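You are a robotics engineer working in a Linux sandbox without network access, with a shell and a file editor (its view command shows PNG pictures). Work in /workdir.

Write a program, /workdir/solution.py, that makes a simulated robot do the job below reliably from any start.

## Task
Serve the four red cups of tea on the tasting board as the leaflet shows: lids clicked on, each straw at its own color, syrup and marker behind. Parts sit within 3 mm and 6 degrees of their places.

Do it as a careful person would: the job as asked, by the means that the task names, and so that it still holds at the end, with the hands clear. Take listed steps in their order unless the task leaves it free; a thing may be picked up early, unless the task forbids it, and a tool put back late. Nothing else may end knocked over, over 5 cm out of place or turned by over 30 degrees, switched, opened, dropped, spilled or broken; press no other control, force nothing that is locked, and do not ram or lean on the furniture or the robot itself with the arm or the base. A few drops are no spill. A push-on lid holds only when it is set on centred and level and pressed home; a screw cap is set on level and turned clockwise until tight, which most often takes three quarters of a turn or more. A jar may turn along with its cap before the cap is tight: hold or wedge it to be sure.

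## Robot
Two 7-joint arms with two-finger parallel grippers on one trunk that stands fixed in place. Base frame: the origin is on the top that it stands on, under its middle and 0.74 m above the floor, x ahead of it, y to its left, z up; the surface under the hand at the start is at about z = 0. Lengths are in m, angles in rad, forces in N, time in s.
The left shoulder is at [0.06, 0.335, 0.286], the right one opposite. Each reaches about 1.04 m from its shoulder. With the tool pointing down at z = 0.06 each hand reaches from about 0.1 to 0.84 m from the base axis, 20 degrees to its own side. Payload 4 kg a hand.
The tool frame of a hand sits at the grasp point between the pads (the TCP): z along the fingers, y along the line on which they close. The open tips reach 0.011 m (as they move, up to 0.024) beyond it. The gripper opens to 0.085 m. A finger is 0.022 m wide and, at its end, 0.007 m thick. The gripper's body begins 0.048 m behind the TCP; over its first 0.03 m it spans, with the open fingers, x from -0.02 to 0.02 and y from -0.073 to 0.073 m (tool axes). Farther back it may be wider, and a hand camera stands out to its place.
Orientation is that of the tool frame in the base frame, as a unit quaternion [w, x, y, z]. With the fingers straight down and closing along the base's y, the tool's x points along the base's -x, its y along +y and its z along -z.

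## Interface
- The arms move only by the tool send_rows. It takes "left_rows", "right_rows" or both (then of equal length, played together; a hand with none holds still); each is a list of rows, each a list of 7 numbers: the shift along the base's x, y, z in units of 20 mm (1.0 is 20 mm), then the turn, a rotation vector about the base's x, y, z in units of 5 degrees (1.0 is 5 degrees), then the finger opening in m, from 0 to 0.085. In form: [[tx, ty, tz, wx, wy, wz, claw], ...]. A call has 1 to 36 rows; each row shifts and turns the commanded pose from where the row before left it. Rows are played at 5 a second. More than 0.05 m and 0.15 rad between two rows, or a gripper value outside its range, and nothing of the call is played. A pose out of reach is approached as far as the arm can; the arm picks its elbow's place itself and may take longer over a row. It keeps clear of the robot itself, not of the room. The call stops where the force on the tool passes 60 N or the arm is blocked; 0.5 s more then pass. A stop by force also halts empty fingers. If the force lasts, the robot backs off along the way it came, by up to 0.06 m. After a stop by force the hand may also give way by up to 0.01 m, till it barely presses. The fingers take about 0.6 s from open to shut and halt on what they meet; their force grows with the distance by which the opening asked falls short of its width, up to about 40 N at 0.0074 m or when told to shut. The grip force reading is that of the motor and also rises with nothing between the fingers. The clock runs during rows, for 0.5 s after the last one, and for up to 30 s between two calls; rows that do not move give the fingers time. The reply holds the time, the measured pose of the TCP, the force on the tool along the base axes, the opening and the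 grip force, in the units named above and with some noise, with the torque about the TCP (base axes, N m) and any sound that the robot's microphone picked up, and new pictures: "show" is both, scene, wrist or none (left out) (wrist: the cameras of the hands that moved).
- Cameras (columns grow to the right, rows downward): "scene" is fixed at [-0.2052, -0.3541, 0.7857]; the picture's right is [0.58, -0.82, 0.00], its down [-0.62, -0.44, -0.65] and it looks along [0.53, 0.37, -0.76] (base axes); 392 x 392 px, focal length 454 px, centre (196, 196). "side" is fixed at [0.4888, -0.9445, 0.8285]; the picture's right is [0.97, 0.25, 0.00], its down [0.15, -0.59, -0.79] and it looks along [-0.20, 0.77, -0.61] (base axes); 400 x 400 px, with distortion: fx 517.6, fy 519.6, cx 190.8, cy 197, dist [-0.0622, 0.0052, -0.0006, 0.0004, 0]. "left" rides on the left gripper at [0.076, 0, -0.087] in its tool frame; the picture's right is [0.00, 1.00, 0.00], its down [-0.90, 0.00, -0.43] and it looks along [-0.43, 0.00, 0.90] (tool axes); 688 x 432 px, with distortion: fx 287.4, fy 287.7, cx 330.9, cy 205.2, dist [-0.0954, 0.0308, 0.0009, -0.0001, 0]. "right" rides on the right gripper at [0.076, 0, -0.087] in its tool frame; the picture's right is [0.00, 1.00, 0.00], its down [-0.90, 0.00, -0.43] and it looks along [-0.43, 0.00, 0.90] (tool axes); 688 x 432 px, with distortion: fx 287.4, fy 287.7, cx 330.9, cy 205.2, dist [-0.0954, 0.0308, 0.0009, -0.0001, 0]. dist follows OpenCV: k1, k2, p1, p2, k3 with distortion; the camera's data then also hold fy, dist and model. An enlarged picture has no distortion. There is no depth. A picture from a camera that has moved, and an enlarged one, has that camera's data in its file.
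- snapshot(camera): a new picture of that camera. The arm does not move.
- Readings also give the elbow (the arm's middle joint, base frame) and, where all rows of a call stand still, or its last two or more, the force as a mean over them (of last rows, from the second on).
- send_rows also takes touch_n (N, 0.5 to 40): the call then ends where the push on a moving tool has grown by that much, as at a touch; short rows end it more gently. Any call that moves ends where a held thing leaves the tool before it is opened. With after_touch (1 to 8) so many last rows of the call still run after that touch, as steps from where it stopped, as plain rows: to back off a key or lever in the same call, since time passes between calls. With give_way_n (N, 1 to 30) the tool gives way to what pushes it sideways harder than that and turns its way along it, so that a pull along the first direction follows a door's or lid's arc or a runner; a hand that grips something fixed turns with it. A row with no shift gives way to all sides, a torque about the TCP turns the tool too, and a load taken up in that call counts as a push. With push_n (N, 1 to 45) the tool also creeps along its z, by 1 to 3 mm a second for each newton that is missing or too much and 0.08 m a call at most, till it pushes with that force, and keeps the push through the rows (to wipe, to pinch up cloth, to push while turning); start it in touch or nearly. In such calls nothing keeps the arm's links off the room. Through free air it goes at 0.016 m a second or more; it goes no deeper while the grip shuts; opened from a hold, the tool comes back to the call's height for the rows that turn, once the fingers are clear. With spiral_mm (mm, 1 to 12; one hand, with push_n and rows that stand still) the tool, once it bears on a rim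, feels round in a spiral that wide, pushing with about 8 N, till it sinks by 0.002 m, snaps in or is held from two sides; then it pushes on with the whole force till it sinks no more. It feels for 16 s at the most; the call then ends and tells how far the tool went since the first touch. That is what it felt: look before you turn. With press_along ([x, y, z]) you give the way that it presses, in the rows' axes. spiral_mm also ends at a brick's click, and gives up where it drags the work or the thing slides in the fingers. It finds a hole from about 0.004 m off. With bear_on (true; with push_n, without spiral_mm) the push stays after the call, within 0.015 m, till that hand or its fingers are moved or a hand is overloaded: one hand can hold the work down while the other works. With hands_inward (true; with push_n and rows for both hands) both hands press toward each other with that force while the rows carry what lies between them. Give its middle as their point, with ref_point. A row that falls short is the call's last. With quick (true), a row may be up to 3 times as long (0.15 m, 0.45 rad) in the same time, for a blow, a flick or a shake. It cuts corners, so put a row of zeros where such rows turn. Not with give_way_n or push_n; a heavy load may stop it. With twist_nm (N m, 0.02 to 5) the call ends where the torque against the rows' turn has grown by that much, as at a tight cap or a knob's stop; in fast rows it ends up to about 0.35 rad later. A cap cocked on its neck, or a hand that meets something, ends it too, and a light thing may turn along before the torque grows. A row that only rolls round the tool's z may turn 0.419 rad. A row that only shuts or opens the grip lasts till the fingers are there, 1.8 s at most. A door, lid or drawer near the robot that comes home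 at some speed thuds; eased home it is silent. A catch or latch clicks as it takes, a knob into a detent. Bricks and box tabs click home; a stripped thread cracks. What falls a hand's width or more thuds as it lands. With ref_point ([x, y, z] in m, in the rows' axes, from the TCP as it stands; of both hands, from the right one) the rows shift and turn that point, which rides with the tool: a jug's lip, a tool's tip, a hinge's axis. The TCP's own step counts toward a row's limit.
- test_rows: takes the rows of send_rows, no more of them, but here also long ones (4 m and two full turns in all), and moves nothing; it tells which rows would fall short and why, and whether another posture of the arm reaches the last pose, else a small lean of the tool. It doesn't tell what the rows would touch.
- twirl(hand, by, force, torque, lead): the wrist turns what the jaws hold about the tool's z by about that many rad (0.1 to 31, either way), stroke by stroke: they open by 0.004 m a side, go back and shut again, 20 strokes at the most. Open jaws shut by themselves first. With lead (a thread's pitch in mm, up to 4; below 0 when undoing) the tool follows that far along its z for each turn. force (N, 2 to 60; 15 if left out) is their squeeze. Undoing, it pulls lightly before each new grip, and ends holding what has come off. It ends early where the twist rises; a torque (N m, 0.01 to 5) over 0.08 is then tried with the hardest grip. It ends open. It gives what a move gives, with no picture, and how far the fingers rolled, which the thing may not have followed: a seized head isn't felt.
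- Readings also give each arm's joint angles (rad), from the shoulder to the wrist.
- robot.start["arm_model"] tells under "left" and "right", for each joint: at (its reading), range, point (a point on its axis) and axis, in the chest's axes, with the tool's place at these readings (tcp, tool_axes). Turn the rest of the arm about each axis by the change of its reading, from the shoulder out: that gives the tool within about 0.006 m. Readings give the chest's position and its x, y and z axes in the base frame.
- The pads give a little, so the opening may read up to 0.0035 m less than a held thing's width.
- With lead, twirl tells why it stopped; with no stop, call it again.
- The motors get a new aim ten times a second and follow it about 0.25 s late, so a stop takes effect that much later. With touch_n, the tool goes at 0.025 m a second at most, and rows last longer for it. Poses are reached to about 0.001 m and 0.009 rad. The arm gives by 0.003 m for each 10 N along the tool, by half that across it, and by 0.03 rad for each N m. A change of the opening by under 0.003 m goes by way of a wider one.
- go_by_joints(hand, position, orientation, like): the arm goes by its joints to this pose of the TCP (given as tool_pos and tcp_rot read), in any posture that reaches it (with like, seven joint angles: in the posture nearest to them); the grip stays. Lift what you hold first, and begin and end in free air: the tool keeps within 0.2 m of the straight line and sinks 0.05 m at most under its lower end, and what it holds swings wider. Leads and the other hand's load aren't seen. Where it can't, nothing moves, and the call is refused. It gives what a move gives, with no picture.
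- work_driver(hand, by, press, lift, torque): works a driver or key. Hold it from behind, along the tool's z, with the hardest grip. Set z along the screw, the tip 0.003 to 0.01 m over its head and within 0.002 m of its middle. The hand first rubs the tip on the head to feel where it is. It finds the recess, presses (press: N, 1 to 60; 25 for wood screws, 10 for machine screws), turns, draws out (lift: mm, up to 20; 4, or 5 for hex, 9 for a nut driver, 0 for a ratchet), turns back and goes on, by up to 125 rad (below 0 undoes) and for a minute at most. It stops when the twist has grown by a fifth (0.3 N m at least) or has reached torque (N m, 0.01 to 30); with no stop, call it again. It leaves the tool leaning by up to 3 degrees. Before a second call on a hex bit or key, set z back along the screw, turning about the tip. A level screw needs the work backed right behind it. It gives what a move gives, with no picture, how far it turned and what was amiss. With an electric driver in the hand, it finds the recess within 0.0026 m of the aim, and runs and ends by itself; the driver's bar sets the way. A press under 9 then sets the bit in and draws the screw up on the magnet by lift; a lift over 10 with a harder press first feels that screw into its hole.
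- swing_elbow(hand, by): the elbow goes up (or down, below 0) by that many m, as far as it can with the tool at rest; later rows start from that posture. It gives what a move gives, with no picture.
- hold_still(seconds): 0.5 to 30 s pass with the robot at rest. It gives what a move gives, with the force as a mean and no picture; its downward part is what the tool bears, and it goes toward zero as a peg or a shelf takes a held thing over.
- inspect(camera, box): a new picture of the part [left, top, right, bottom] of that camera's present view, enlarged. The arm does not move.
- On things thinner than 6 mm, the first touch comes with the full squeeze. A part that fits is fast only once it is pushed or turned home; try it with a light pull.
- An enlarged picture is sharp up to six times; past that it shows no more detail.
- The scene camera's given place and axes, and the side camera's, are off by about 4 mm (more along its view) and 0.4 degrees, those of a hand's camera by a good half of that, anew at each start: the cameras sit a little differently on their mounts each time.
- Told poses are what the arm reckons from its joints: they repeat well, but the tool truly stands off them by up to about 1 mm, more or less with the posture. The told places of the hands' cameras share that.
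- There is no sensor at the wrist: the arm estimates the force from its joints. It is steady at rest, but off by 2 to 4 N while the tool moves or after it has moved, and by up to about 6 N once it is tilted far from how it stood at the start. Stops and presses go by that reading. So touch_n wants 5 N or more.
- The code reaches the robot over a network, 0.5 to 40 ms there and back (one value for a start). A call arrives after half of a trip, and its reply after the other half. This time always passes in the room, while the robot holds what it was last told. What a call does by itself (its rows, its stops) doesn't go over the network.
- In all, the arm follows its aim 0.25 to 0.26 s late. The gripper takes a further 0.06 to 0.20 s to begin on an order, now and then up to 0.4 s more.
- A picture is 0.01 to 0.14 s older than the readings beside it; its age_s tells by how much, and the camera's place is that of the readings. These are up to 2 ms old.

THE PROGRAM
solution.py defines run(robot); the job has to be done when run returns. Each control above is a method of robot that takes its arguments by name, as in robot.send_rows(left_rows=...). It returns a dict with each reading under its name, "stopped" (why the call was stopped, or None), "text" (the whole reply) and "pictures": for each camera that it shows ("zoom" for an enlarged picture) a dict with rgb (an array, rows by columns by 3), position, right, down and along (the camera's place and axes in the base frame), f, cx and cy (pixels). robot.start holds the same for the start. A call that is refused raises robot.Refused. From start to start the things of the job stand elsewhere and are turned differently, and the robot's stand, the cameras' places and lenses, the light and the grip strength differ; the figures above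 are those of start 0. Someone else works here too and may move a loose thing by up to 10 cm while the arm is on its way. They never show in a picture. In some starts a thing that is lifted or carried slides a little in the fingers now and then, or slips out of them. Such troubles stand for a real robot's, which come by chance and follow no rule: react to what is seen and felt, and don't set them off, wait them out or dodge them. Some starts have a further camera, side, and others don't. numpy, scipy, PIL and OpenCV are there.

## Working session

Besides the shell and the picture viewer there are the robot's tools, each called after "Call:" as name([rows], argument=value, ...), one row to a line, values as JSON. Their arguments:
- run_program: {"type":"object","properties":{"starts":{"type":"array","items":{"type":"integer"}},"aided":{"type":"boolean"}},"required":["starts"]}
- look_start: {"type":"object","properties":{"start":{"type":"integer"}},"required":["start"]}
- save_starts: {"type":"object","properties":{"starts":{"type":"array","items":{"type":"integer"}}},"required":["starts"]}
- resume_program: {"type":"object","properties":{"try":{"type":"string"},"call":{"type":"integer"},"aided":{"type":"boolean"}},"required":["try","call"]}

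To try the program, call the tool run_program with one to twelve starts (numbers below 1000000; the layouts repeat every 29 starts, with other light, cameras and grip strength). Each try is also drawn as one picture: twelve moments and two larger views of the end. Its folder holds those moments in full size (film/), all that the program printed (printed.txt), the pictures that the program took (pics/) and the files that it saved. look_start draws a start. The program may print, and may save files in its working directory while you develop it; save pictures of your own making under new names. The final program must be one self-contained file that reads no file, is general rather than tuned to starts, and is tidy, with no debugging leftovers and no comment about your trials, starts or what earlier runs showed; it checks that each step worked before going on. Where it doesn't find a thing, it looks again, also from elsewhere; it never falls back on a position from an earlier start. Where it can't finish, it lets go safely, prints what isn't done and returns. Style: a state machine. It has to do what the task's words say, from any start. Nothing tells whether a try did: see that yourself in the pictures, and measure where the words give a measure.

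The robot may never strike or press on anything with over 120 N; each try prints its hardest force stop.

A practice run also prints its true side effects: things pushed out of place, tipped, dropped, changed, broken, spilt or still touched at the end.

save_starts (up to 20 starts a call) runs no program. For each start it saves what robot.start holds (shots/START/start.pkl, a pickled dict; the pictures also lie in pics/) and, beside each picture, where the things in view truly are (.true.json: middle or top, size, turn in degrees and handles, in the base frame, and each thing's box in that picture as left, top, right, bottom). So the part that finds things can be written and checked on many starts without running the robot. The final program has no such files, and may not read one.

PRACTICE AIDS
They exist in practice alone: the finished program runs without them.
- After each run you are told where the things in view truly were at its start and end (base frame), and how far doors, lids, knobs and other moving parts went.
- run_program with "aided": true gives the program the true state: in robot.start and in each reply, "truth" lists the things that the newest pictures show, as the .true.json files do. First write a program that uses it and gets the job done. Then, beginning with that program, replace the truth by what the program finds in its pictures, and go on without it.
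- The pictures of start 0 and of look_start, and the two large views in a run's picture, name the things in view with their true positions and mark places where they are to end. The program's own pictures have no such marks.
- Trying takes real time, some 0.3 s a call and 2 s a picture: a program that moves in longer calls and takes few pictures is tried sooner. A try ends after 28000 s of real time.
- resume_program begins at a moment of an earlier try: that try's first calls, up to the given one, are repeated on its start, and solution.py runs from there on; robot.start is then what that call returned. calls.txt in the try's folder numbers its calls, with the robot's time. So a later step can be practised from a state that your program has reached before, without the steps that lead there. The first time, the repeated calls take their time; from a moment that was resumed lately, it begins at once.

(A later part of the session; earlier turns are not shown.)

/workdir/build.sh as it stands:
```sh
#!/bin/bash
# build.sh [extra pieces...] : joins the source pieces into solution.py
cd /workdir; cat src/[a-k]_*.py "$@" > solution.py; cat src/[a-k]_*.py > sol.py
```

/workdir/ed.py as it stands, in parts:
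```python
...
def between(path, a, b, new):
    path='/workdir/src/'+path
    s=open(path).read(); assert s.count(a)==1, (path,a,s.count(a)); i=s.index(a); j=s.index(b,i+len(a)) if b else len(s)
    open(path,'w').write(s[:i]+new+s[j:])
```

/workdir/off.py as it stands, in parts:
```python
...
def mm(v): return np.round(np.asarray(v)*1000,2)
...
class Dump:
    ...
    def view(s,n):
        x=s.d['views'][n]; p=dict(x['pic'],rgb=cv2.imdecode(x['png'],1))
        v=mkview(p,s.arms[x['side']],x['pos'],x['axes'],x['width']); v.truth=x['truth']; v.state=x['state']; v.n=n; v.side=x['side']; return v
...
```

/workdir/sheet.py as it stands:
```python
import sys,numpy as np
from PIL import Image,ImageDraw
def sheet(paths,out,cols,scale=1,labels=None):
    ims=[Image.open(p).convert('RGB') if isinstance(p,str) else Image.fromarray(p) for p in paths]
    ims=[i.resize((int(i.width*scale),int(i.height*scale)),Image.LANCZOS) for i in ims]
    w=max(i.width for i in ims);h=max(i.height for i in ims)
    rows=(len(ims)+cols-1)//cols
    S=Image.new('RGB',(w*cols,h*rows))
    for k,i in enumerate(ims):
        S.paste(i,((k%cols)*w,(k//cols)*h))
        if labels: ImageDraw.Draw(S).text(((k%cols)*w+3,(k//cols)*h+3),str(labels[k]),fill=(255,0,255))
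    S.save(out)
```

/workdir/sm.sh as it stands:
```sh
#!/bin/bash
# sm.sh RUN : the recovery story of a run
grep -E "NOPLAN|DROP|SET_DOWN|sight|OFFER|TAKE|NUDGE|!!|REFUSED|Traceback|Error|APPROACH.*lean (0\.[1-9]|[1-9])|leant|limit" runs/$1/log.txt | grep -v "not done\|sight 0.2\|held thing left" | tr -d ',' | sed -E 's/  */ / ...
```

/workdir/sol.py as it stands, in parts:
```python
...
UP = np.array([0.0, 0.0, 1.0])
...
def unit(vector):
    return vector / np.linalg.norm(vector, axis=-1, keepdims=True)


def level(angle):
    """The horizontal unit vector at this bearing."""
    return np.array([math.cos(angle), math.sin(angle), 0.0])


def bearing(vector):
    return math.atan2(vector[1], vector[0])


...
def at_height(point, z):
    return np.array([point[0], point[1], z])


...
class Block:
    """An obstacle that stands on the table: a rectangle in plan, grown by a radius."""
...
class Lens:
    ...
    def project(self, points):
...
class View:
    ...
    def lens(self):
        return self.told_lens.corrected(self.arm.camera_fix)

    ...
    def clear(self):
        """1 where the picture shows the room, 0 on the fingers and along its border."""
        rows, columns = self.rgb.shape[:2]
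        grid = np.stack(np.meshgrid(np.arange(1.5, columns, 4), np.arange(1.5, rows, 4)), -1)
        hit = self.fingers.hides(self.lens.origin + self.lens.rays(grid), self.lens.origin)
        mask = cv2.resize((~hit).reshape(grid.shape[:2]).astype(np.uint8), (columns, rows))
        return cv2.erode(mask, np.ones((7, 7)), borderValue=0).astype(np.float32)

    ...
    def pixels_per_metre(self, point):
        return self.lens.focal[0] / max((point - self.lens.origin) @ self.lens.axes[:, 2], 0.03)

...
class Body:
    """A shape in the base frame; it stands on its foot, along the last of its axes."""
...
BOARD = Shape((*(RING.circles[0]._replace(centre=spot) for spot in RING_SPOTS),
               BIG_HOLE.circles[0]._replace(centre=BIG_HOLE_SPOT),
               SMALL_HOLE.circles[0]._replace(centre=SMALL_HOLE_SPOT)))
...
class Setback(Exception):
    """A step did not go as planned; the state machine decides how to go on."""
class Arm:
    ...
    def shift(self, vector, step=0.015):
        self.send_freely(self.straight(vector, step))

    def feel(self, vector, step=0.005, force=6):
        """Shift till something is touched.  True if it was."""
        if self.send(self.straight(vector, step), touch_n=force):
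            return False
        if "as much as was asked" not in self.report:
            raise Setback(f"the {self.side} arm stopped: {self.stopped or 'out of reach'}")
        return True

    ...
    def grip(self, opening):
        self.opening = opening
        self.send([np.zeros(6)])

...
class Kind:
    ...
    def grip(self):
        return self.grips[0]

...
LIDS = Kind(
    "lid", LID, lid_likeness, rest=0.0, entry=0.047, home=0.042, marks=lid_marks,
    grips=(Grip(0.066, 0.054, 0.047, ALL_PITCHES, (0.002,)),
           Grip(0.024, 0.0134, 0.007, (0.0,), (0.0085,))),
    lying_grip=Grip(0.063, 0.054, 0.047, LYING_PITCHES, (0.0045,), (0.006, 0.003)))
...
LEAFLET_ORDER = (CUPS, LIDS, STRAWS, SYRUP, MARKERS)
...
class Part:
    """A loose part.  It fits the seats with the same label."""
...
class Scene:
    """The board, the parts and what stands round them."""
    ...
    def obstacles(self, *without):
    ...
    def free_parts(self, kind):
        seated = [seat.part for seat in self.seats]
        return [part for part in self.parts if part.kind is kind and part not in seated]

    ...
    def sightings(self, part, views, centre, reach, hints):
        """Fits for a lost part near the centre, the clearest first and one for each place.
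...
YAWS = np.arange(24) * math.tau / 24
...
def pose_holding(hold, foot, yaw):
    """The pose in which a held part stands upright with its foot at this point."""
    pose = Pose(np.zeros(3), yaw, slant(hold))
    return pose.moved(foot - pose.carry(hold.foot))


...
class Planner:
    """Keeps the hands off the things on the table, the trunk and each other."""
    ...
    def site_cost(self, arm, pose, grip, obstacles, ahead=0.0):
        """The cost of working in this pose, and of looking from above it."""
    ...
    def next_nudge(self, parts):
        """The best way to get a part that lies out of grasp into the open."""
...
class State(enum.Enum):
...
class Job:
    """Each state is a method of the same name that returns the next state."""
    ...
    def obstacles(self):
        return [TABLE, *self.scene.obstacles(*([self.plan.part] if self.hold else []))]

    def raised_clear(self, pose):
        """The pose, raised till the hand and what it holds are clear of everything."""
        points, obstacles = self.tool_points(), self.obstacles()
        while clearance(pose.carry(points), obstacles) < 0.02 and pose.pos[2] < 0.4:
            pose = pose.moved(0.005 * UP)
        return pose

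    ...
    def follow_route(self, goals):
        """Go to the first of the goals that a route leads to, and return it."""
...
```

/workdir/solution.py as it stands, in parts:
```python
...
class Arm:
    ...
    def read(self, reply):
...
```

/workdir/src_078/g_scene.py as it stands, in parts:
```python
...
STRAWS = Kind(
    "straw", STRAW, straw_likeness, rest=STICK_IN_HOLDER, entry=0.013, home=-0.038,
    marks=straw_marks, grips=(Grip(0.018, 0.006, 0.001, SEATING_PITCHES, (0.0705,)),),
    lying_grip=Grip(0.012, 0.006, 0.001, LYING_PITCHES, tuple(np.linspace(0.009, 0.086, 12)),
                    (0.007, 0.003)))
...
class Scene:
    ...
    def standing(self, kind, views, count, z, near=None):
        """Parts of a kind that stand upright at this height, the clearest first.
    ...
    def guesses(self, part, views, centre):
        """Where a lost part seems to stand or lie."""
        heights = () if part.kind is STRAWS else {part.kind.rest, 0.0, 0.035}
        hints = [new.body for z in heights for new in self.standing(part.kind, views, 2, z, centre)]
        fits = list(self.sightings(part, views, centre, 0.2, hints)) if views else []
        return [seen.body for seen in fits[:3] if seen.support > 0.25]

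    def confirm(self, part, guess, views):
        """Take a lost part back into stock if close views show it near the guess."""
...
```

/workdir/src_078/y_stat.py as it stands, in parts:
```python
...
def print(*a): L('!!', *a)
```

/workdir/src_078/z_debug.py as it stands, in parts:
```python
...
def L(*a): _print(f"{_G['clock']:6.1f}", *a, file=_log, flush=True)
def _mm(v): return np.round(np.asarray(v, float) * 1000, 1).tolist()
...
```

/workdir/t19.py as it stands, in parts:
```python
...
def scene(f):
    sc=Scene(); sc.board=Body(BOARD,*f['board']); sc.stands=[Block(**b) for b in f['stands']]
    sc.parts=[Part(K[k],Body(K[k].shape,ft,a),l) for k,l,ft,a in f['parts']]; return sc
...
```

View /workdir/a.png

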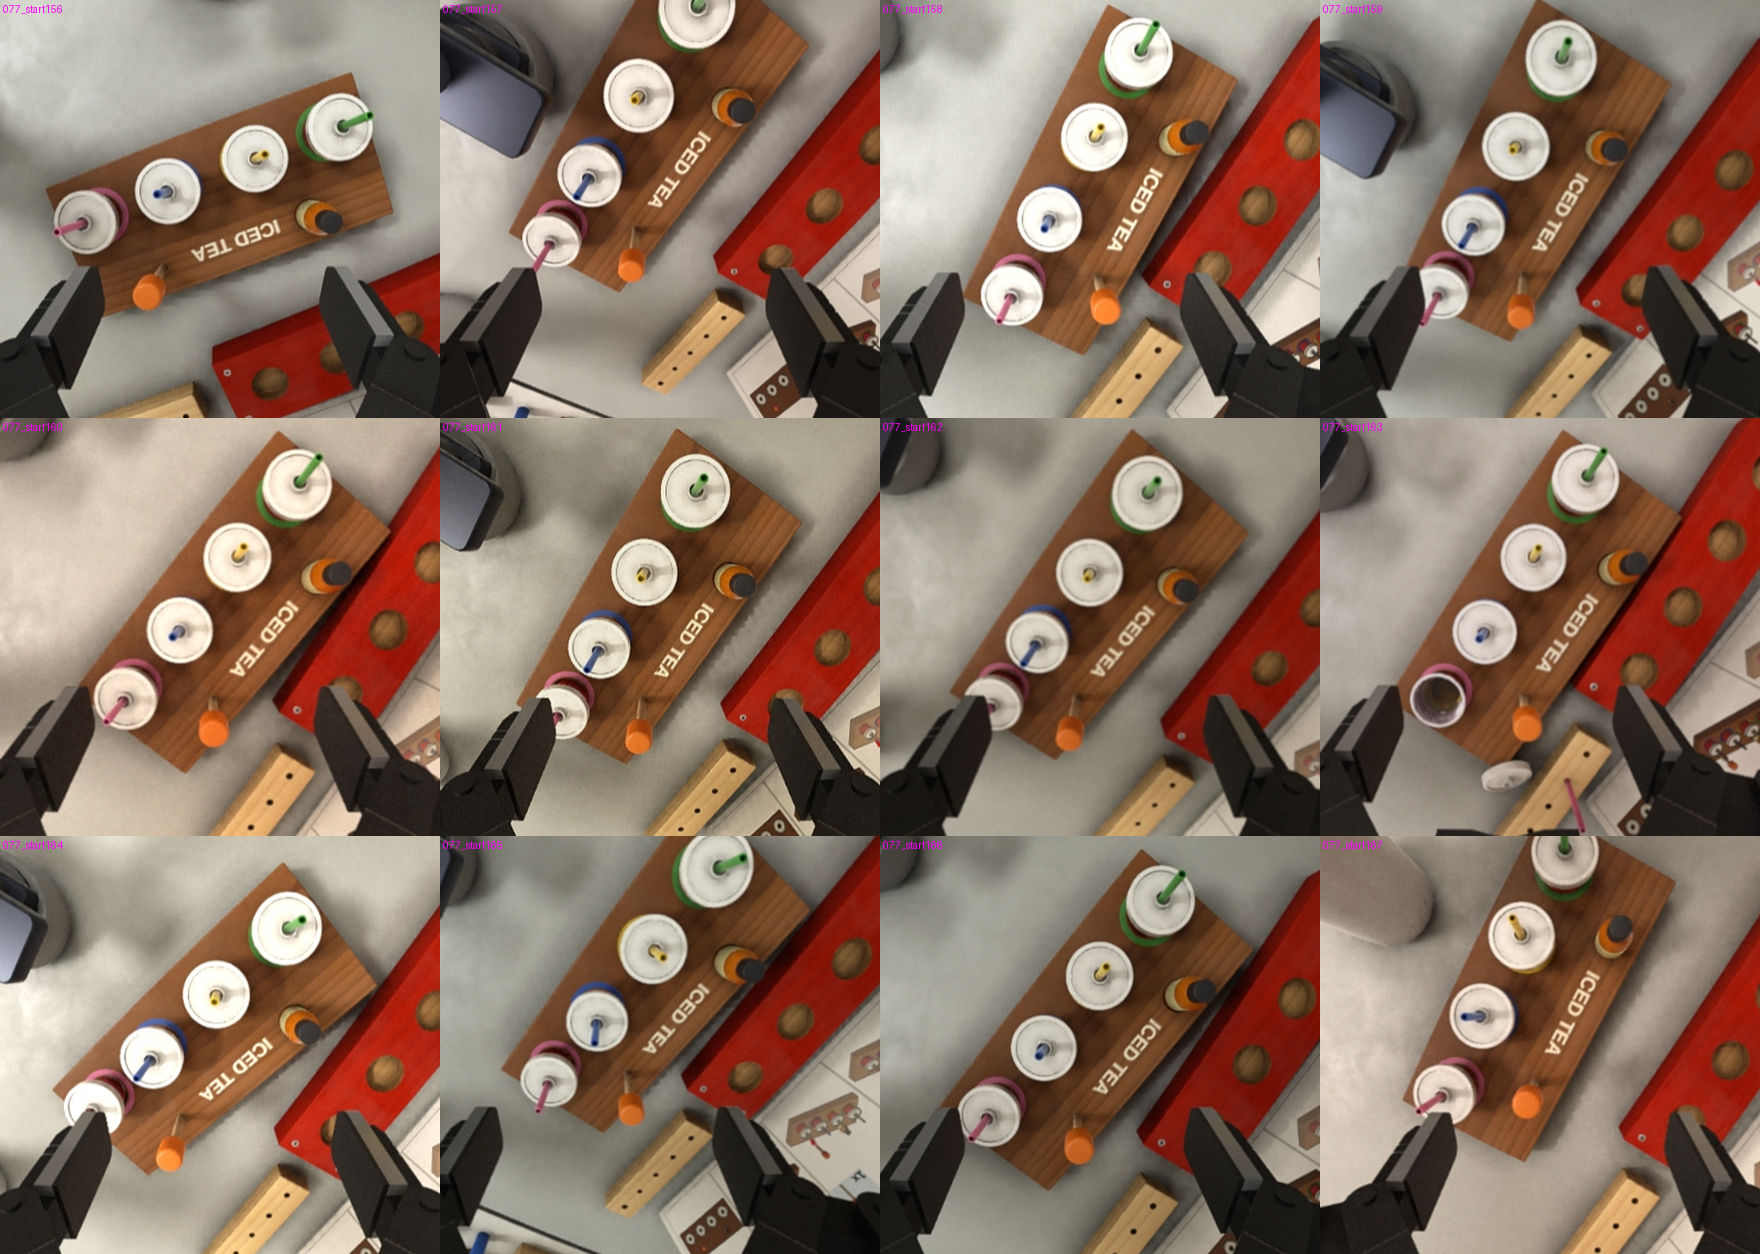

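```bash
cd /workdir && cat > src/w_lean.py <<'EOF'

# ---- practice only: lean the lid on the board again and again ----
_carry = Job.carry
_spots = [(2, 0.03, 0.004), (2, -0.09, 0.008), (3, 0.02, 0.003), (1, 0.0, 0.006), (2, 0.1, 0.002), (3, -0.02, 0.008)]
def _c(self):
    part, arm, sc = self.plan.part, self.arm, self.scene
    while _spots:
        q, t, out = _spots.pop(0); b = sc.board_block
        n = level(b.yaw + q * math.pi / 2)
        spot = at_height(b.centre + (b.half_size[q % 2] + out) * n + t * np.cross(UP, n), 0.045)
        poses = sorted(((self.planner.site_cost(arm, pose_holding(self.hold, spot, y), self.plan.grip, sc.obstacles(part)), y) for y in bearing(n) + YAWS[::12]))
        if poses[0][0] == math.inf:
            spot = spot + 0.035 * UP
            poses = sorted(((self.planner.site_cost(arm, pose_holding(self.hold, spot, y), self.plan.grip, sc.obstacles(part)), y) for y in bearing(n) + YAWS[::12]))
        pose = pose_holding(self.hold, spot, poses[0][1])
        if poses[0][0] < math.inf and self.follow_route([self.raised_clear(pose)]):
            arm.feel(pose.pos - arm.pos); L('   DROP', part.kind.name, _mm(spot))
            arm.grip(self.plan.grip.opening); self.robot.hold_still(seconds=1); arm.shift(0.05 * UP); arm.width = 0.0
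            self.setbacks = 0; part.setbacks.clear(); part.failed_picks.clear()
            raise Setback('laid down')
    return _carry(self)
Job.carry = _c
_np2 = Planner.next_plan
def _np3(self, seats, parts, active):
    r = _np2(self, seats, parts, active)
    if r and r.part.kind is LIDS and math.sin(r.part.body.lean) > 0.5 and not sum(r.part.setbacks.values()) > 4 and self.next_nudge([r.part]):
        L('   NOPLAN forced'); return None
    return r
Planner.next_plan = _np3
_nu = Job.nudge
def _n2(self):
    n = self.push; L('   NUDGE at', _mm(n.pose.pos), 'by', _mm(n.shift), 'along', round(1000 * (n.pose.pos - n.part.body.middle) @ unit(n.shift)))
    return _nu(self)
Job.nudge = _n2
_ch = Job.choose
_t0 = time.time()
def _ch2(self):
    if time.time() - _t0 > 600 or _G['n'] > 700 or (not self.scene.lost and not self.scene.free_parts(LIDS)): return State.DONE
    return _ch(self)
Job.choose = _ch2
EOF
./build.sh src/z_debug.py src/r_res.py src/w_lean.py
```

```text
(no output)
```

Call:
resume_program(try="077_start163", call=234, aided=true)

```text
start 163: the program ran to its end; ended at 1094 s after 374 calls; force stops 0; side effects: none; picture: runs/081_start163/film.png
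truly, at the start (base frame, m): tasting board middle [0.264, -0.014, 0.016], turned -92.0 degrees; sample cup middle [0.385, 0.218, 0.049], turned -90.0 degrees; reusable straw middle [0.395, -0.18, 0.055], turned -90.0 degrees; sample cup middle [0.385, 0.143, 0.049], turned -90.0 degrees; reusable straw middle [0.395, -0.108, 0.055], turned -90.0 degrees; sample cup middle [0.385, 0.068, 0.049], turned -90.0 degrees; reusable straw middle [0.395, -0.216, 0.055], turned -90.0 degrees; sample cup middle [0.385, -0.007, 0.049], turned -90.0 degrees; reusable straw middle [0.395, -0.144, 0.055], turned -90.0 degrees; syrup bottle middle [0.163, -0.28, 0.038], turned -69.0 degrees; order marker middle [0.395, -0.252, 0.057], turned -90.0 degrees; cup lid middle [0.12, -0.166, 0.007], turned -119.0 degrees; cup lid middle [0.151, 0.194, 0.007], turned -88.0 degrees; cup lid middle [0.329, -0.233, 0.007], turned -81.0 degrees; cup lid middle [0.299, 0.237, 0.007], turned -71.0 degrees; leaflet middle [0.551, 0.037, 0.133], turned -94.0 degrees
truly, at the end (base frame, m): tasting board middle [0.264, -0.014, 0.016], turned -92.0 degrees; sample cup middle [0.242, 0.101, 0.043], turned -60.0 degrees; reusable straw middle [0.395, -0.18, 0.055], turned -90.0 degrees; sample cup middle [0.24, 0.024, 0.043], turned -149.0 degrees; reusable straw middle [0.395, -0.108, 0.055], turned -90.0 degrees; sample cup middle [0.238, -0.05, 0.043], turned -92.0 degrees; reusable straw middle [0.395, -0.216, 0.055], turned -90.0 degrees; sample cup middle [0.235, -0.125, 0.043], turned -30.0 degrees; reusable straw middle [0.395, -0.144, 0.055], turned -90.0 degrees; syrup bottle middle [0.163, -0.28, 0.038], turned -69.0 degrees; order marker middle [0.395, -0.252, 0.057], turned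 -90.0 degrees; cup lid middle [0.238, -0.05, 0.068], turned -75.0 degrees; cup lid middle [0.24, 0.024, 0.068], turned 162.0 degrees; cup lid middle [0.282, -0.179, 0.027], turned 169.0 degrees; cup lid middle [0.242, 0.101, 0.068], turned -173.0 degrees; dropper bottle middle [0.26, -0.465, 0.038], turned -90.0 degrees
carry: the right arm stopped: stopped in row 10 (right hand): the held thing left the tool; the commanded pose is now the measured one
carry: laid down
carry: laid down
searches 6
calls 374 views 96 clock 1093.7 cpu 205 setbacks 1
```

```bash
cd /workdir && ./sm.sh 081_start163 135; grep -A9 "NUDGE at" runs/081_start163/log.txt | grep -E "touch|push" | cut -c1-100
```

```text
 371.7 sight 0.05 lid [4 5 6 7] 0.57 [341.8 -177.3 22.3] lean 40 true [341.0 -177.0 23.0] tilt 40 err [0.8 -0.3 -0.7]
 371.7 NOPLAN lid [341.8 -177.3 22.3] lean 40
 371.7 NUDGE at [353.3 -134.6 25.7] by [-25.9 -96.6 0.0] along -44
 371.7 NUDGE
 437.2 sight 0.05 lid [12 13 14 15] 0.72 [304.5 -264.3 6.4] lean 0 true [303.0 -264.0 7.0] tilt 0 err [1.5 -0.3 -0.6]
 514.6 sight 0.05 lid [22 23 24 25] 0.64 [300.5 -268.7 5.6] lean 2 true [301.0 -267.0 7.0] tilt 0 err [-0.5 -1.7 -1.4]
 558.9 DROP lid [186.7 76.7 45.0]
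 563.4 !! carry: laid down
 605.1 sight 0.05 lid [32 33 34 35] 0.61 [185.1 75.4 25.2] lean 59 true [186.0 77.0 27.0] tilt 60 err [-0.9 -1.6 -1.8]
 605.1 NOPLAN forced
 605.1 NUDGE at [175.6 72.2 25.3] by [-31.1 115.9 0.0] along -1
 605.1 NUDGE
 674.0 sight 0.05 lid [40 41 42 43] 0.65 [160.3 117.7 4.2] lean 178 true [161.0 120.0 7.0] tilt 180 err [-0.7 -2.3 -2.8]
 693.0 APPROACH lid left cost 8.4 yaw 0.0 slant -2.87 h 0.007 [160.1 117.6 10.7] lean 3.11
 707.9 OFFER
 729.2 TAKE
 773.1 DROP lid [280.0 -173.3 45.0]
 777.1 !! carry: laid down
 819.9 sight 0.05 lid [52 53 54 55] 0.37 [164.0 -330.6 106.9] lean 125 true [282.0 -179.0 27.0] tilt 61 err [-118.0 -151.6 79.9]
 845.6 sight 0.05 lid [56 57 58 59] 0.35 [180.6 -368.2 121.1] lean 76 true [282.0 -179.0 27.0] tilt 61 err [-101.4 -189.2 94.1]
 869.3 sight 0.05 lid [60 61 62 63] 0.46 [149.9 -389.7 38.5] lean 123 true [282.0 -179.0 27.0] tilt 61 err [-132.1 -210.7 11.5]
 916.9 sight 0.05 lid [68 69 70 71] 0.41 [385.5 -400.3 4.4] lean 114 true [282.0 -179.0 27.0] tilt 61 err [103.5 -221.3 -22.6]
 939.8 sight 0.05 lid [72 73 74 75] 0.32 [312.9 -407.8 0.8] lean 82 true [282.0 -179.0 27.0] tilt 61 err [30.9 -228.8 -26.2]
 964.4 sight 0.05 lid [76 77 78 79] 0.45 [401.1 -403.2 1.6] lean 115 true [282.0 -179.0 27.0] tilt 61 err [119.1 -224.2 -25.4]
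1093.7 sight 0.05 lid [92 93 94 95] 0.52 [280.7 -180.1 26.8] lean 61 true [282.0 -179.0 27.0] tilt 61 err [-1.3 -1.1 -0.2]
 395.2    #30 l 22r [353.0, -135.1, 24.4] F [0.9, 1.8, 2.8] w 0.0 24.2 el 0.51 [0.62, 1.03, -0.74, 1
 400.9    #32 l 21r [327.2, -231.7, 25.3] F [0.3, 2.2, 2.0] w 0.0 24.3 el 0.47 [0.82, 1.14, -0.73, 1
 625.9    #155 r 21r [175.7, 72.6, 58.0] F [0.2, -0.4, 1.8] w 0.0 24.2 el 0.62 [1.58, 0.64, 0.42, 1.
 631.4    #156 r 25r [145.7, 186.8, 22.3] F [1.5, -4.8, 7.0] w 0.0 24.5 el 0.56 [1.65, 0.87, 0.41, 1
```

```bash
cd /workdir && grep "sight 0.2" runs/081_start163/log.txt | tail -n +7 | tr -d ',' | cut -c1-90 | head -12; cat > t41.py <<'EOF'
from off import *
D=Dump('081_start163'); p=np.array([0.282,-0.179,0.027]); ims=[]
for n in (48,49,50,51,92,93,94,95):
    v=D.view(n); px=v.lens.project(p); s=int(v.pixels_per_metre(p)*0.12)
    ims.append(cv2.resize(cv2.getRectSubPix(v.rgb.astype(np.uint8),(s,s),(float(px[0]),float(px[1]))),(220,220),interpolation=cv2.INTER_CUBIC))
sheet(ims,'a.png',4,1)
EOF
python3 t41.py
```

```text
 793.6    sight 0.2 lid [48 49 50 51] 0.59 [163.2 -334.1 94.6] lean 127 true [282.0 -179.0
 793.6    sight 0.2 lid [48 49 50 51] 0.59 [181.6 -335.9 92.0] lean 127 true [282.0 -179.0
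 894.2    sight 0.2 lid [64 65 66 67] 0.7 [340.7 -376.4 36.7] lean 127 true [282.0 -179.0 
 894.2    sight 0.2 lid [64 65 66 67] 0.69 [299.9 -373.6 40.8] lean 127 true [282.0 -179.0
 894.2    sight 0.2 lid [64 65 66 67] 0.69 [352.2 -369.8 45.6] lean 127 true [282.0 -179.0
 997.5    sight 0.2 lid [80 81 82 83] 0.0 [40.3 -1.1 6.4] lean 1 true [240.0 24.0 68.0] ti
1034.2    sight 0.2 lid [84 85 86 87] 0.0 [39.6 -3.2 6.3] lean 0 true [240.0 24.0 68.0] ti
1034.2    sight 0.2 lid [84 85 86 87] 0.0 [2.0 -32.9 41.0] lean 68 true [238.0 -50.0 68.0]
1066.2    sight 0.2 lid [88 89 90 91] 0.43 [282.8 -173.9 7.0] lean 4 true [282.0 -179.0 27
1066.2    sight 0.2 lid [88 89 90 91] 0.42 [169.8 -409.0 1.2] lean 79 true [282.0 -179.0 2
```

View /workdir/a.png

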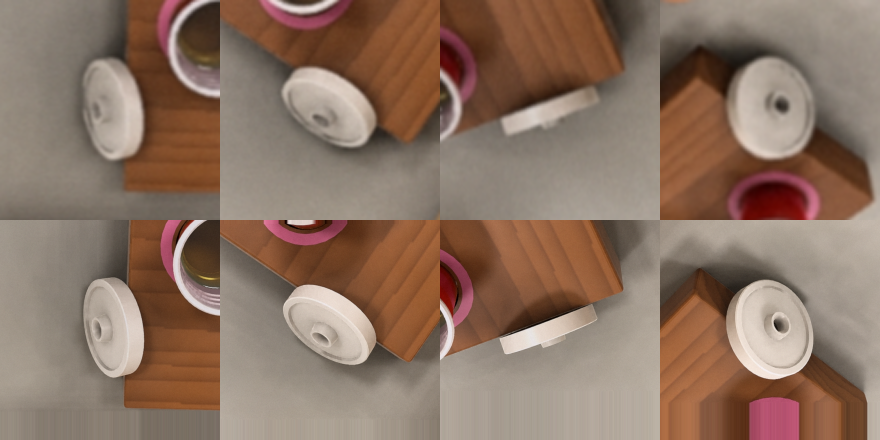

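```bash
cd /workdir && cat > t42.py <<'EOF'
from off import *
import time
D=Dump('081_start163'); K={k.name:k for k in LEAFLET_ORDER}
f=[f for f in D.d['finds'] if f['views']==[48,49,50,51]][0]
sc=Scene(); sc.board=Body(BOARD,*f['board']); sc.stands=[Block(**b) for b in f['stands']]
sc.parts=[Part(K[k],Body(K[k].shape,ft,a),l) for k,l,ft,a in f['parts']]
vs=[D.view(n) for n in f['views']]; part=Part(LIDS,None)
for reach,off in ((0.07,0),(0.07,0.04),(0.1,0.04),(0.2,0)):
    t=time.time(); r=list(sc.sightings(part,vs,f['centre']+(off,0,0),reach,[]))
    print(reach,[(round(float(s.support),2),mm(s.body.middle).round().tolist(),round(math.degrees(s.body.lean))) for s in r[:3]],round(time.time()-t,1))
EOF
python3 t42.py
```

```text
0.07 [(0.63, [281.0, -181.0, 28.0], 59)] 5.4
0.07 [(0.63, [281.0, -181.0, 28.0], 59)] 4.9
0.1 [(0.52, [407.0, -141.0, 74.0], 81), (0.26, [421.0, -112.0, 41.0], 92), (0.25, [421.0, -151.0, 33.0], 103)] 4.5
0.2 [(0.71, [178.0, -317.0, 110.0], 53), (0.59, [163.0, -334.0, 95.0], 127), (0.59, [182.0, -336.0, 92.0], 127)] 4.5
```

```bash
cd /workdir && cat > e4.py <<'EOF'
from ed import *
between('g_scene.py', '    def guesses(self, part, views, centre):', '    def confirm(', '''    def guesses(self, part, views, centre):
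        """Where a lost part seems to stand or lie; the centre gets a sweep of its own."""
        if not views:
            return []
        heights = () if part.kind is STRAWS else {part.kind.rest, 0.0, 0.035}
        hints = [new.body for z in heights for new in self.standing(part.kind, views, 2, z, centre)]
        hints += [seen.body for seen in self.sightings(part, views, centre, 0.07, [])][:1]
        fits = list(self.sightings(part, views, centre, 0.2, hints))
        return [seen.body for seen in fits[:4] if seen.support > 0.25]

''')
EOF
python3 e4.py && ./build.sh && awk 'length>100' solution.py | wc -l && cat > t43.py <<'EOF'
from off import *
import time,glob
K={k.name:k for k in LEAFLET_ORDER}; todo={'lid':2,'straw':1,'syrup bottle':1,'marker':1,'cup':1}
for run in ['081_start163']+[os[5:-9] for os in sorted(glob.glob('runs/0[5-7]*/dump.pkl'))[::-1]][:60]:
    D=Dump(run)
    fs=[f for f in D.d.get('finds',[]) if f['reach']>0.1]
    if run.startswith('081'): fs=[f for f in fs if f['views'][0]==48]
    for f in fs[:1]:
        if not todo[f['kind']]: continue
        todo[f['kind']]-=1
        sc=Scene(); sc.board=Body(BOARD,*f['board']); sc.stands=[Block(**b) for b in f['stands']]
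        sc.parts=[Part(K[k],Body(K[k].shape,ft,a),l) for k,l,ft,a in f['parts']]
        t=time.time(); g=sc.guesses(Part(K[f['kind']],None,f['label']),[D.view(n) for n in f['views']],f['centre'])
        then=[x['centre'] for x in D.d['finds'] if x['reach']<0.1 and x['views'][0]>f['views'][0]][:1]
        print(run,f['kind'],[mm(b.middle).round().tolist() for b in g],'before',mm(then).round().tolist(),round(time.time()-t),flush=True)
    if not any(todo.values()): break
EOF
timeout 110 python3 t43.py; python3 -m pyflakes solution.py 2>&1 | head -3; diff solution_075.py solution.py | grep -c '^[<>]'
```

```text
0
081_start163 lid [[178.0, -317.0, 110.0], [281.0, -177.0, 25.0], [163.0, -334.0, 95.0], [182.0, -336.0, 92.0]] before [[178.0, -317.0, 110.0]] 12
074_start108 lid [[215.0, 66.0, 6.0]] before [[215.0, 66.0, 6.0]] 12
059_start122 straw [[291.0, -209.0, 2.0]] before [[291.0, -209.0, 2.0]] 9
053_start117 marker [[315.0, -114.0, 9.0]] before [[315.0, -114.0, 9.0]] 11
python3.13: No module named pyflakes
49
```

```bash
cd /workdir && ./build.sh && cp solution.py solution_082.py && rm -rf src_082 && cp -r src src_082 && python3 -c "import ast;ast.parse(open('solution.py').read())" && grep -nE "pickle|open\(|debug|practice" solution.py; diff solution_075.py solution.py
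```

```text
1683:def way_into_the_open(body, heading, obstacles):
1867:        shift = way_into_the_open(body, heading, obstacles)
1554c1554,1556
<         """Where a lost part seems to stand or lie."""
---
>         """Where a lost part seems to stand or lie; the centre gets a sweep of its own."""
>         if not views:
>             return []
1557,1558c1559,1561
<         fits = list(self.sightings(part, views, centre, 0.2, hints)) if views else []
<         return [seen.body for seen in fits[:3] if seen.support > 0.25]
---
>         hints += [seen.body for seen in self.sightings(part, views, centre, 0.07, [])][:1]
>         fits = list(self.sightings(part, views, centre, 0.2, hints))
>         return [seen.body for seen in fits[:4] if seen.support > 0.25]
1688c1691,1692
<     room = np.minimum(gaps.min(1), 0.03).mean(1) - 0.03 * np.linalg.norm(shifts, axis=1)
---
>     ample = max(2 * body.shape.radius, 0.03)
>     room = np.minimum(gaps.min(1), ample).mean(1) - 0.03 * np.linalg.norm(shifts, axis=1)
1692a1697,1716
> def ends_of(body, heading):
>     """The rear and the front of a lying body that is to move at this heading."""
>     if body.shape is not LID:
>         return sorted((body.foot, body.at(body.shape.height)), key=lambda end: end @ level(heading))
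>     spread = (body.surface() - body.middle) @ level(heading)
>     return body.middle + np.outer((spread.min(), spread.max()), level(heading))
> 
> 
> def ways_to_nudge(part):
>     """How far from a part's rear the fingers may go, and at which headings; pushes come first."""
>     shape, behind = part.kind.shape, -0.017
>     if part.kind is LIDS:
>         yield from ((along, YAWS) for along in (behind, shape.radius))
>     elif part.may_roll:
>         on_top = np.linspace(0.02, shape.height - 0.01, 4)
>         for along, veer in itertools.product((behind, *on_top), VEERS):
>             yield along, {bearing(part.body.axes[:, 2]) + side * veer + back
>                           for side in (-1, 1) for back in (0.0, math.pi)}
> 
> 
1846c1870,1871
<         rear, front = sorted((body.foot, body.at(body.shape.height)), key=lambda end: end @ shift)
---
>         rear, front = ends_of(body, heading)
>         room = clearance(body.surface() + shift, obstacles)
1857c1882,1883
<                 yield Nudge(cost + 1000 * abs(aside) + part.setbacks[arm], arm, part, pose, shift)
---
>                 cost += 1000 * abs(aside) - 300 * room + part.setbacks[arm]
>                 yield Nudge(cost, arm, part, pose, shift)
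1860,1865c1886,1888
<         """The best way to get a long part that lies out of grasp into the open; pushes go first."""
<         for part in filter(lambda part: part.may_roll, parts):
<             on_top = np.linspace(0.02, part.kind.shape.height - 0.01, 4)
<             for along, veer in itertools.product((-0.017, *on_top), VEERS):
<                 headings = {bearing(part.body.axes[:, 2]) + side * veer + back
<                             for side in (-1, 1) for back in (0.0, math.pi)}
---
>         """The best way to get a part that lies out of grasp into the open."""
>         for part in parts:
>             for along, headings in ways_to_nudge(part):
2474c2497
<         """Push or draw a part that lies too close to something lengthwise into the open."""
---
>         """Push or draw a part that lies too close to something into the open."""
```

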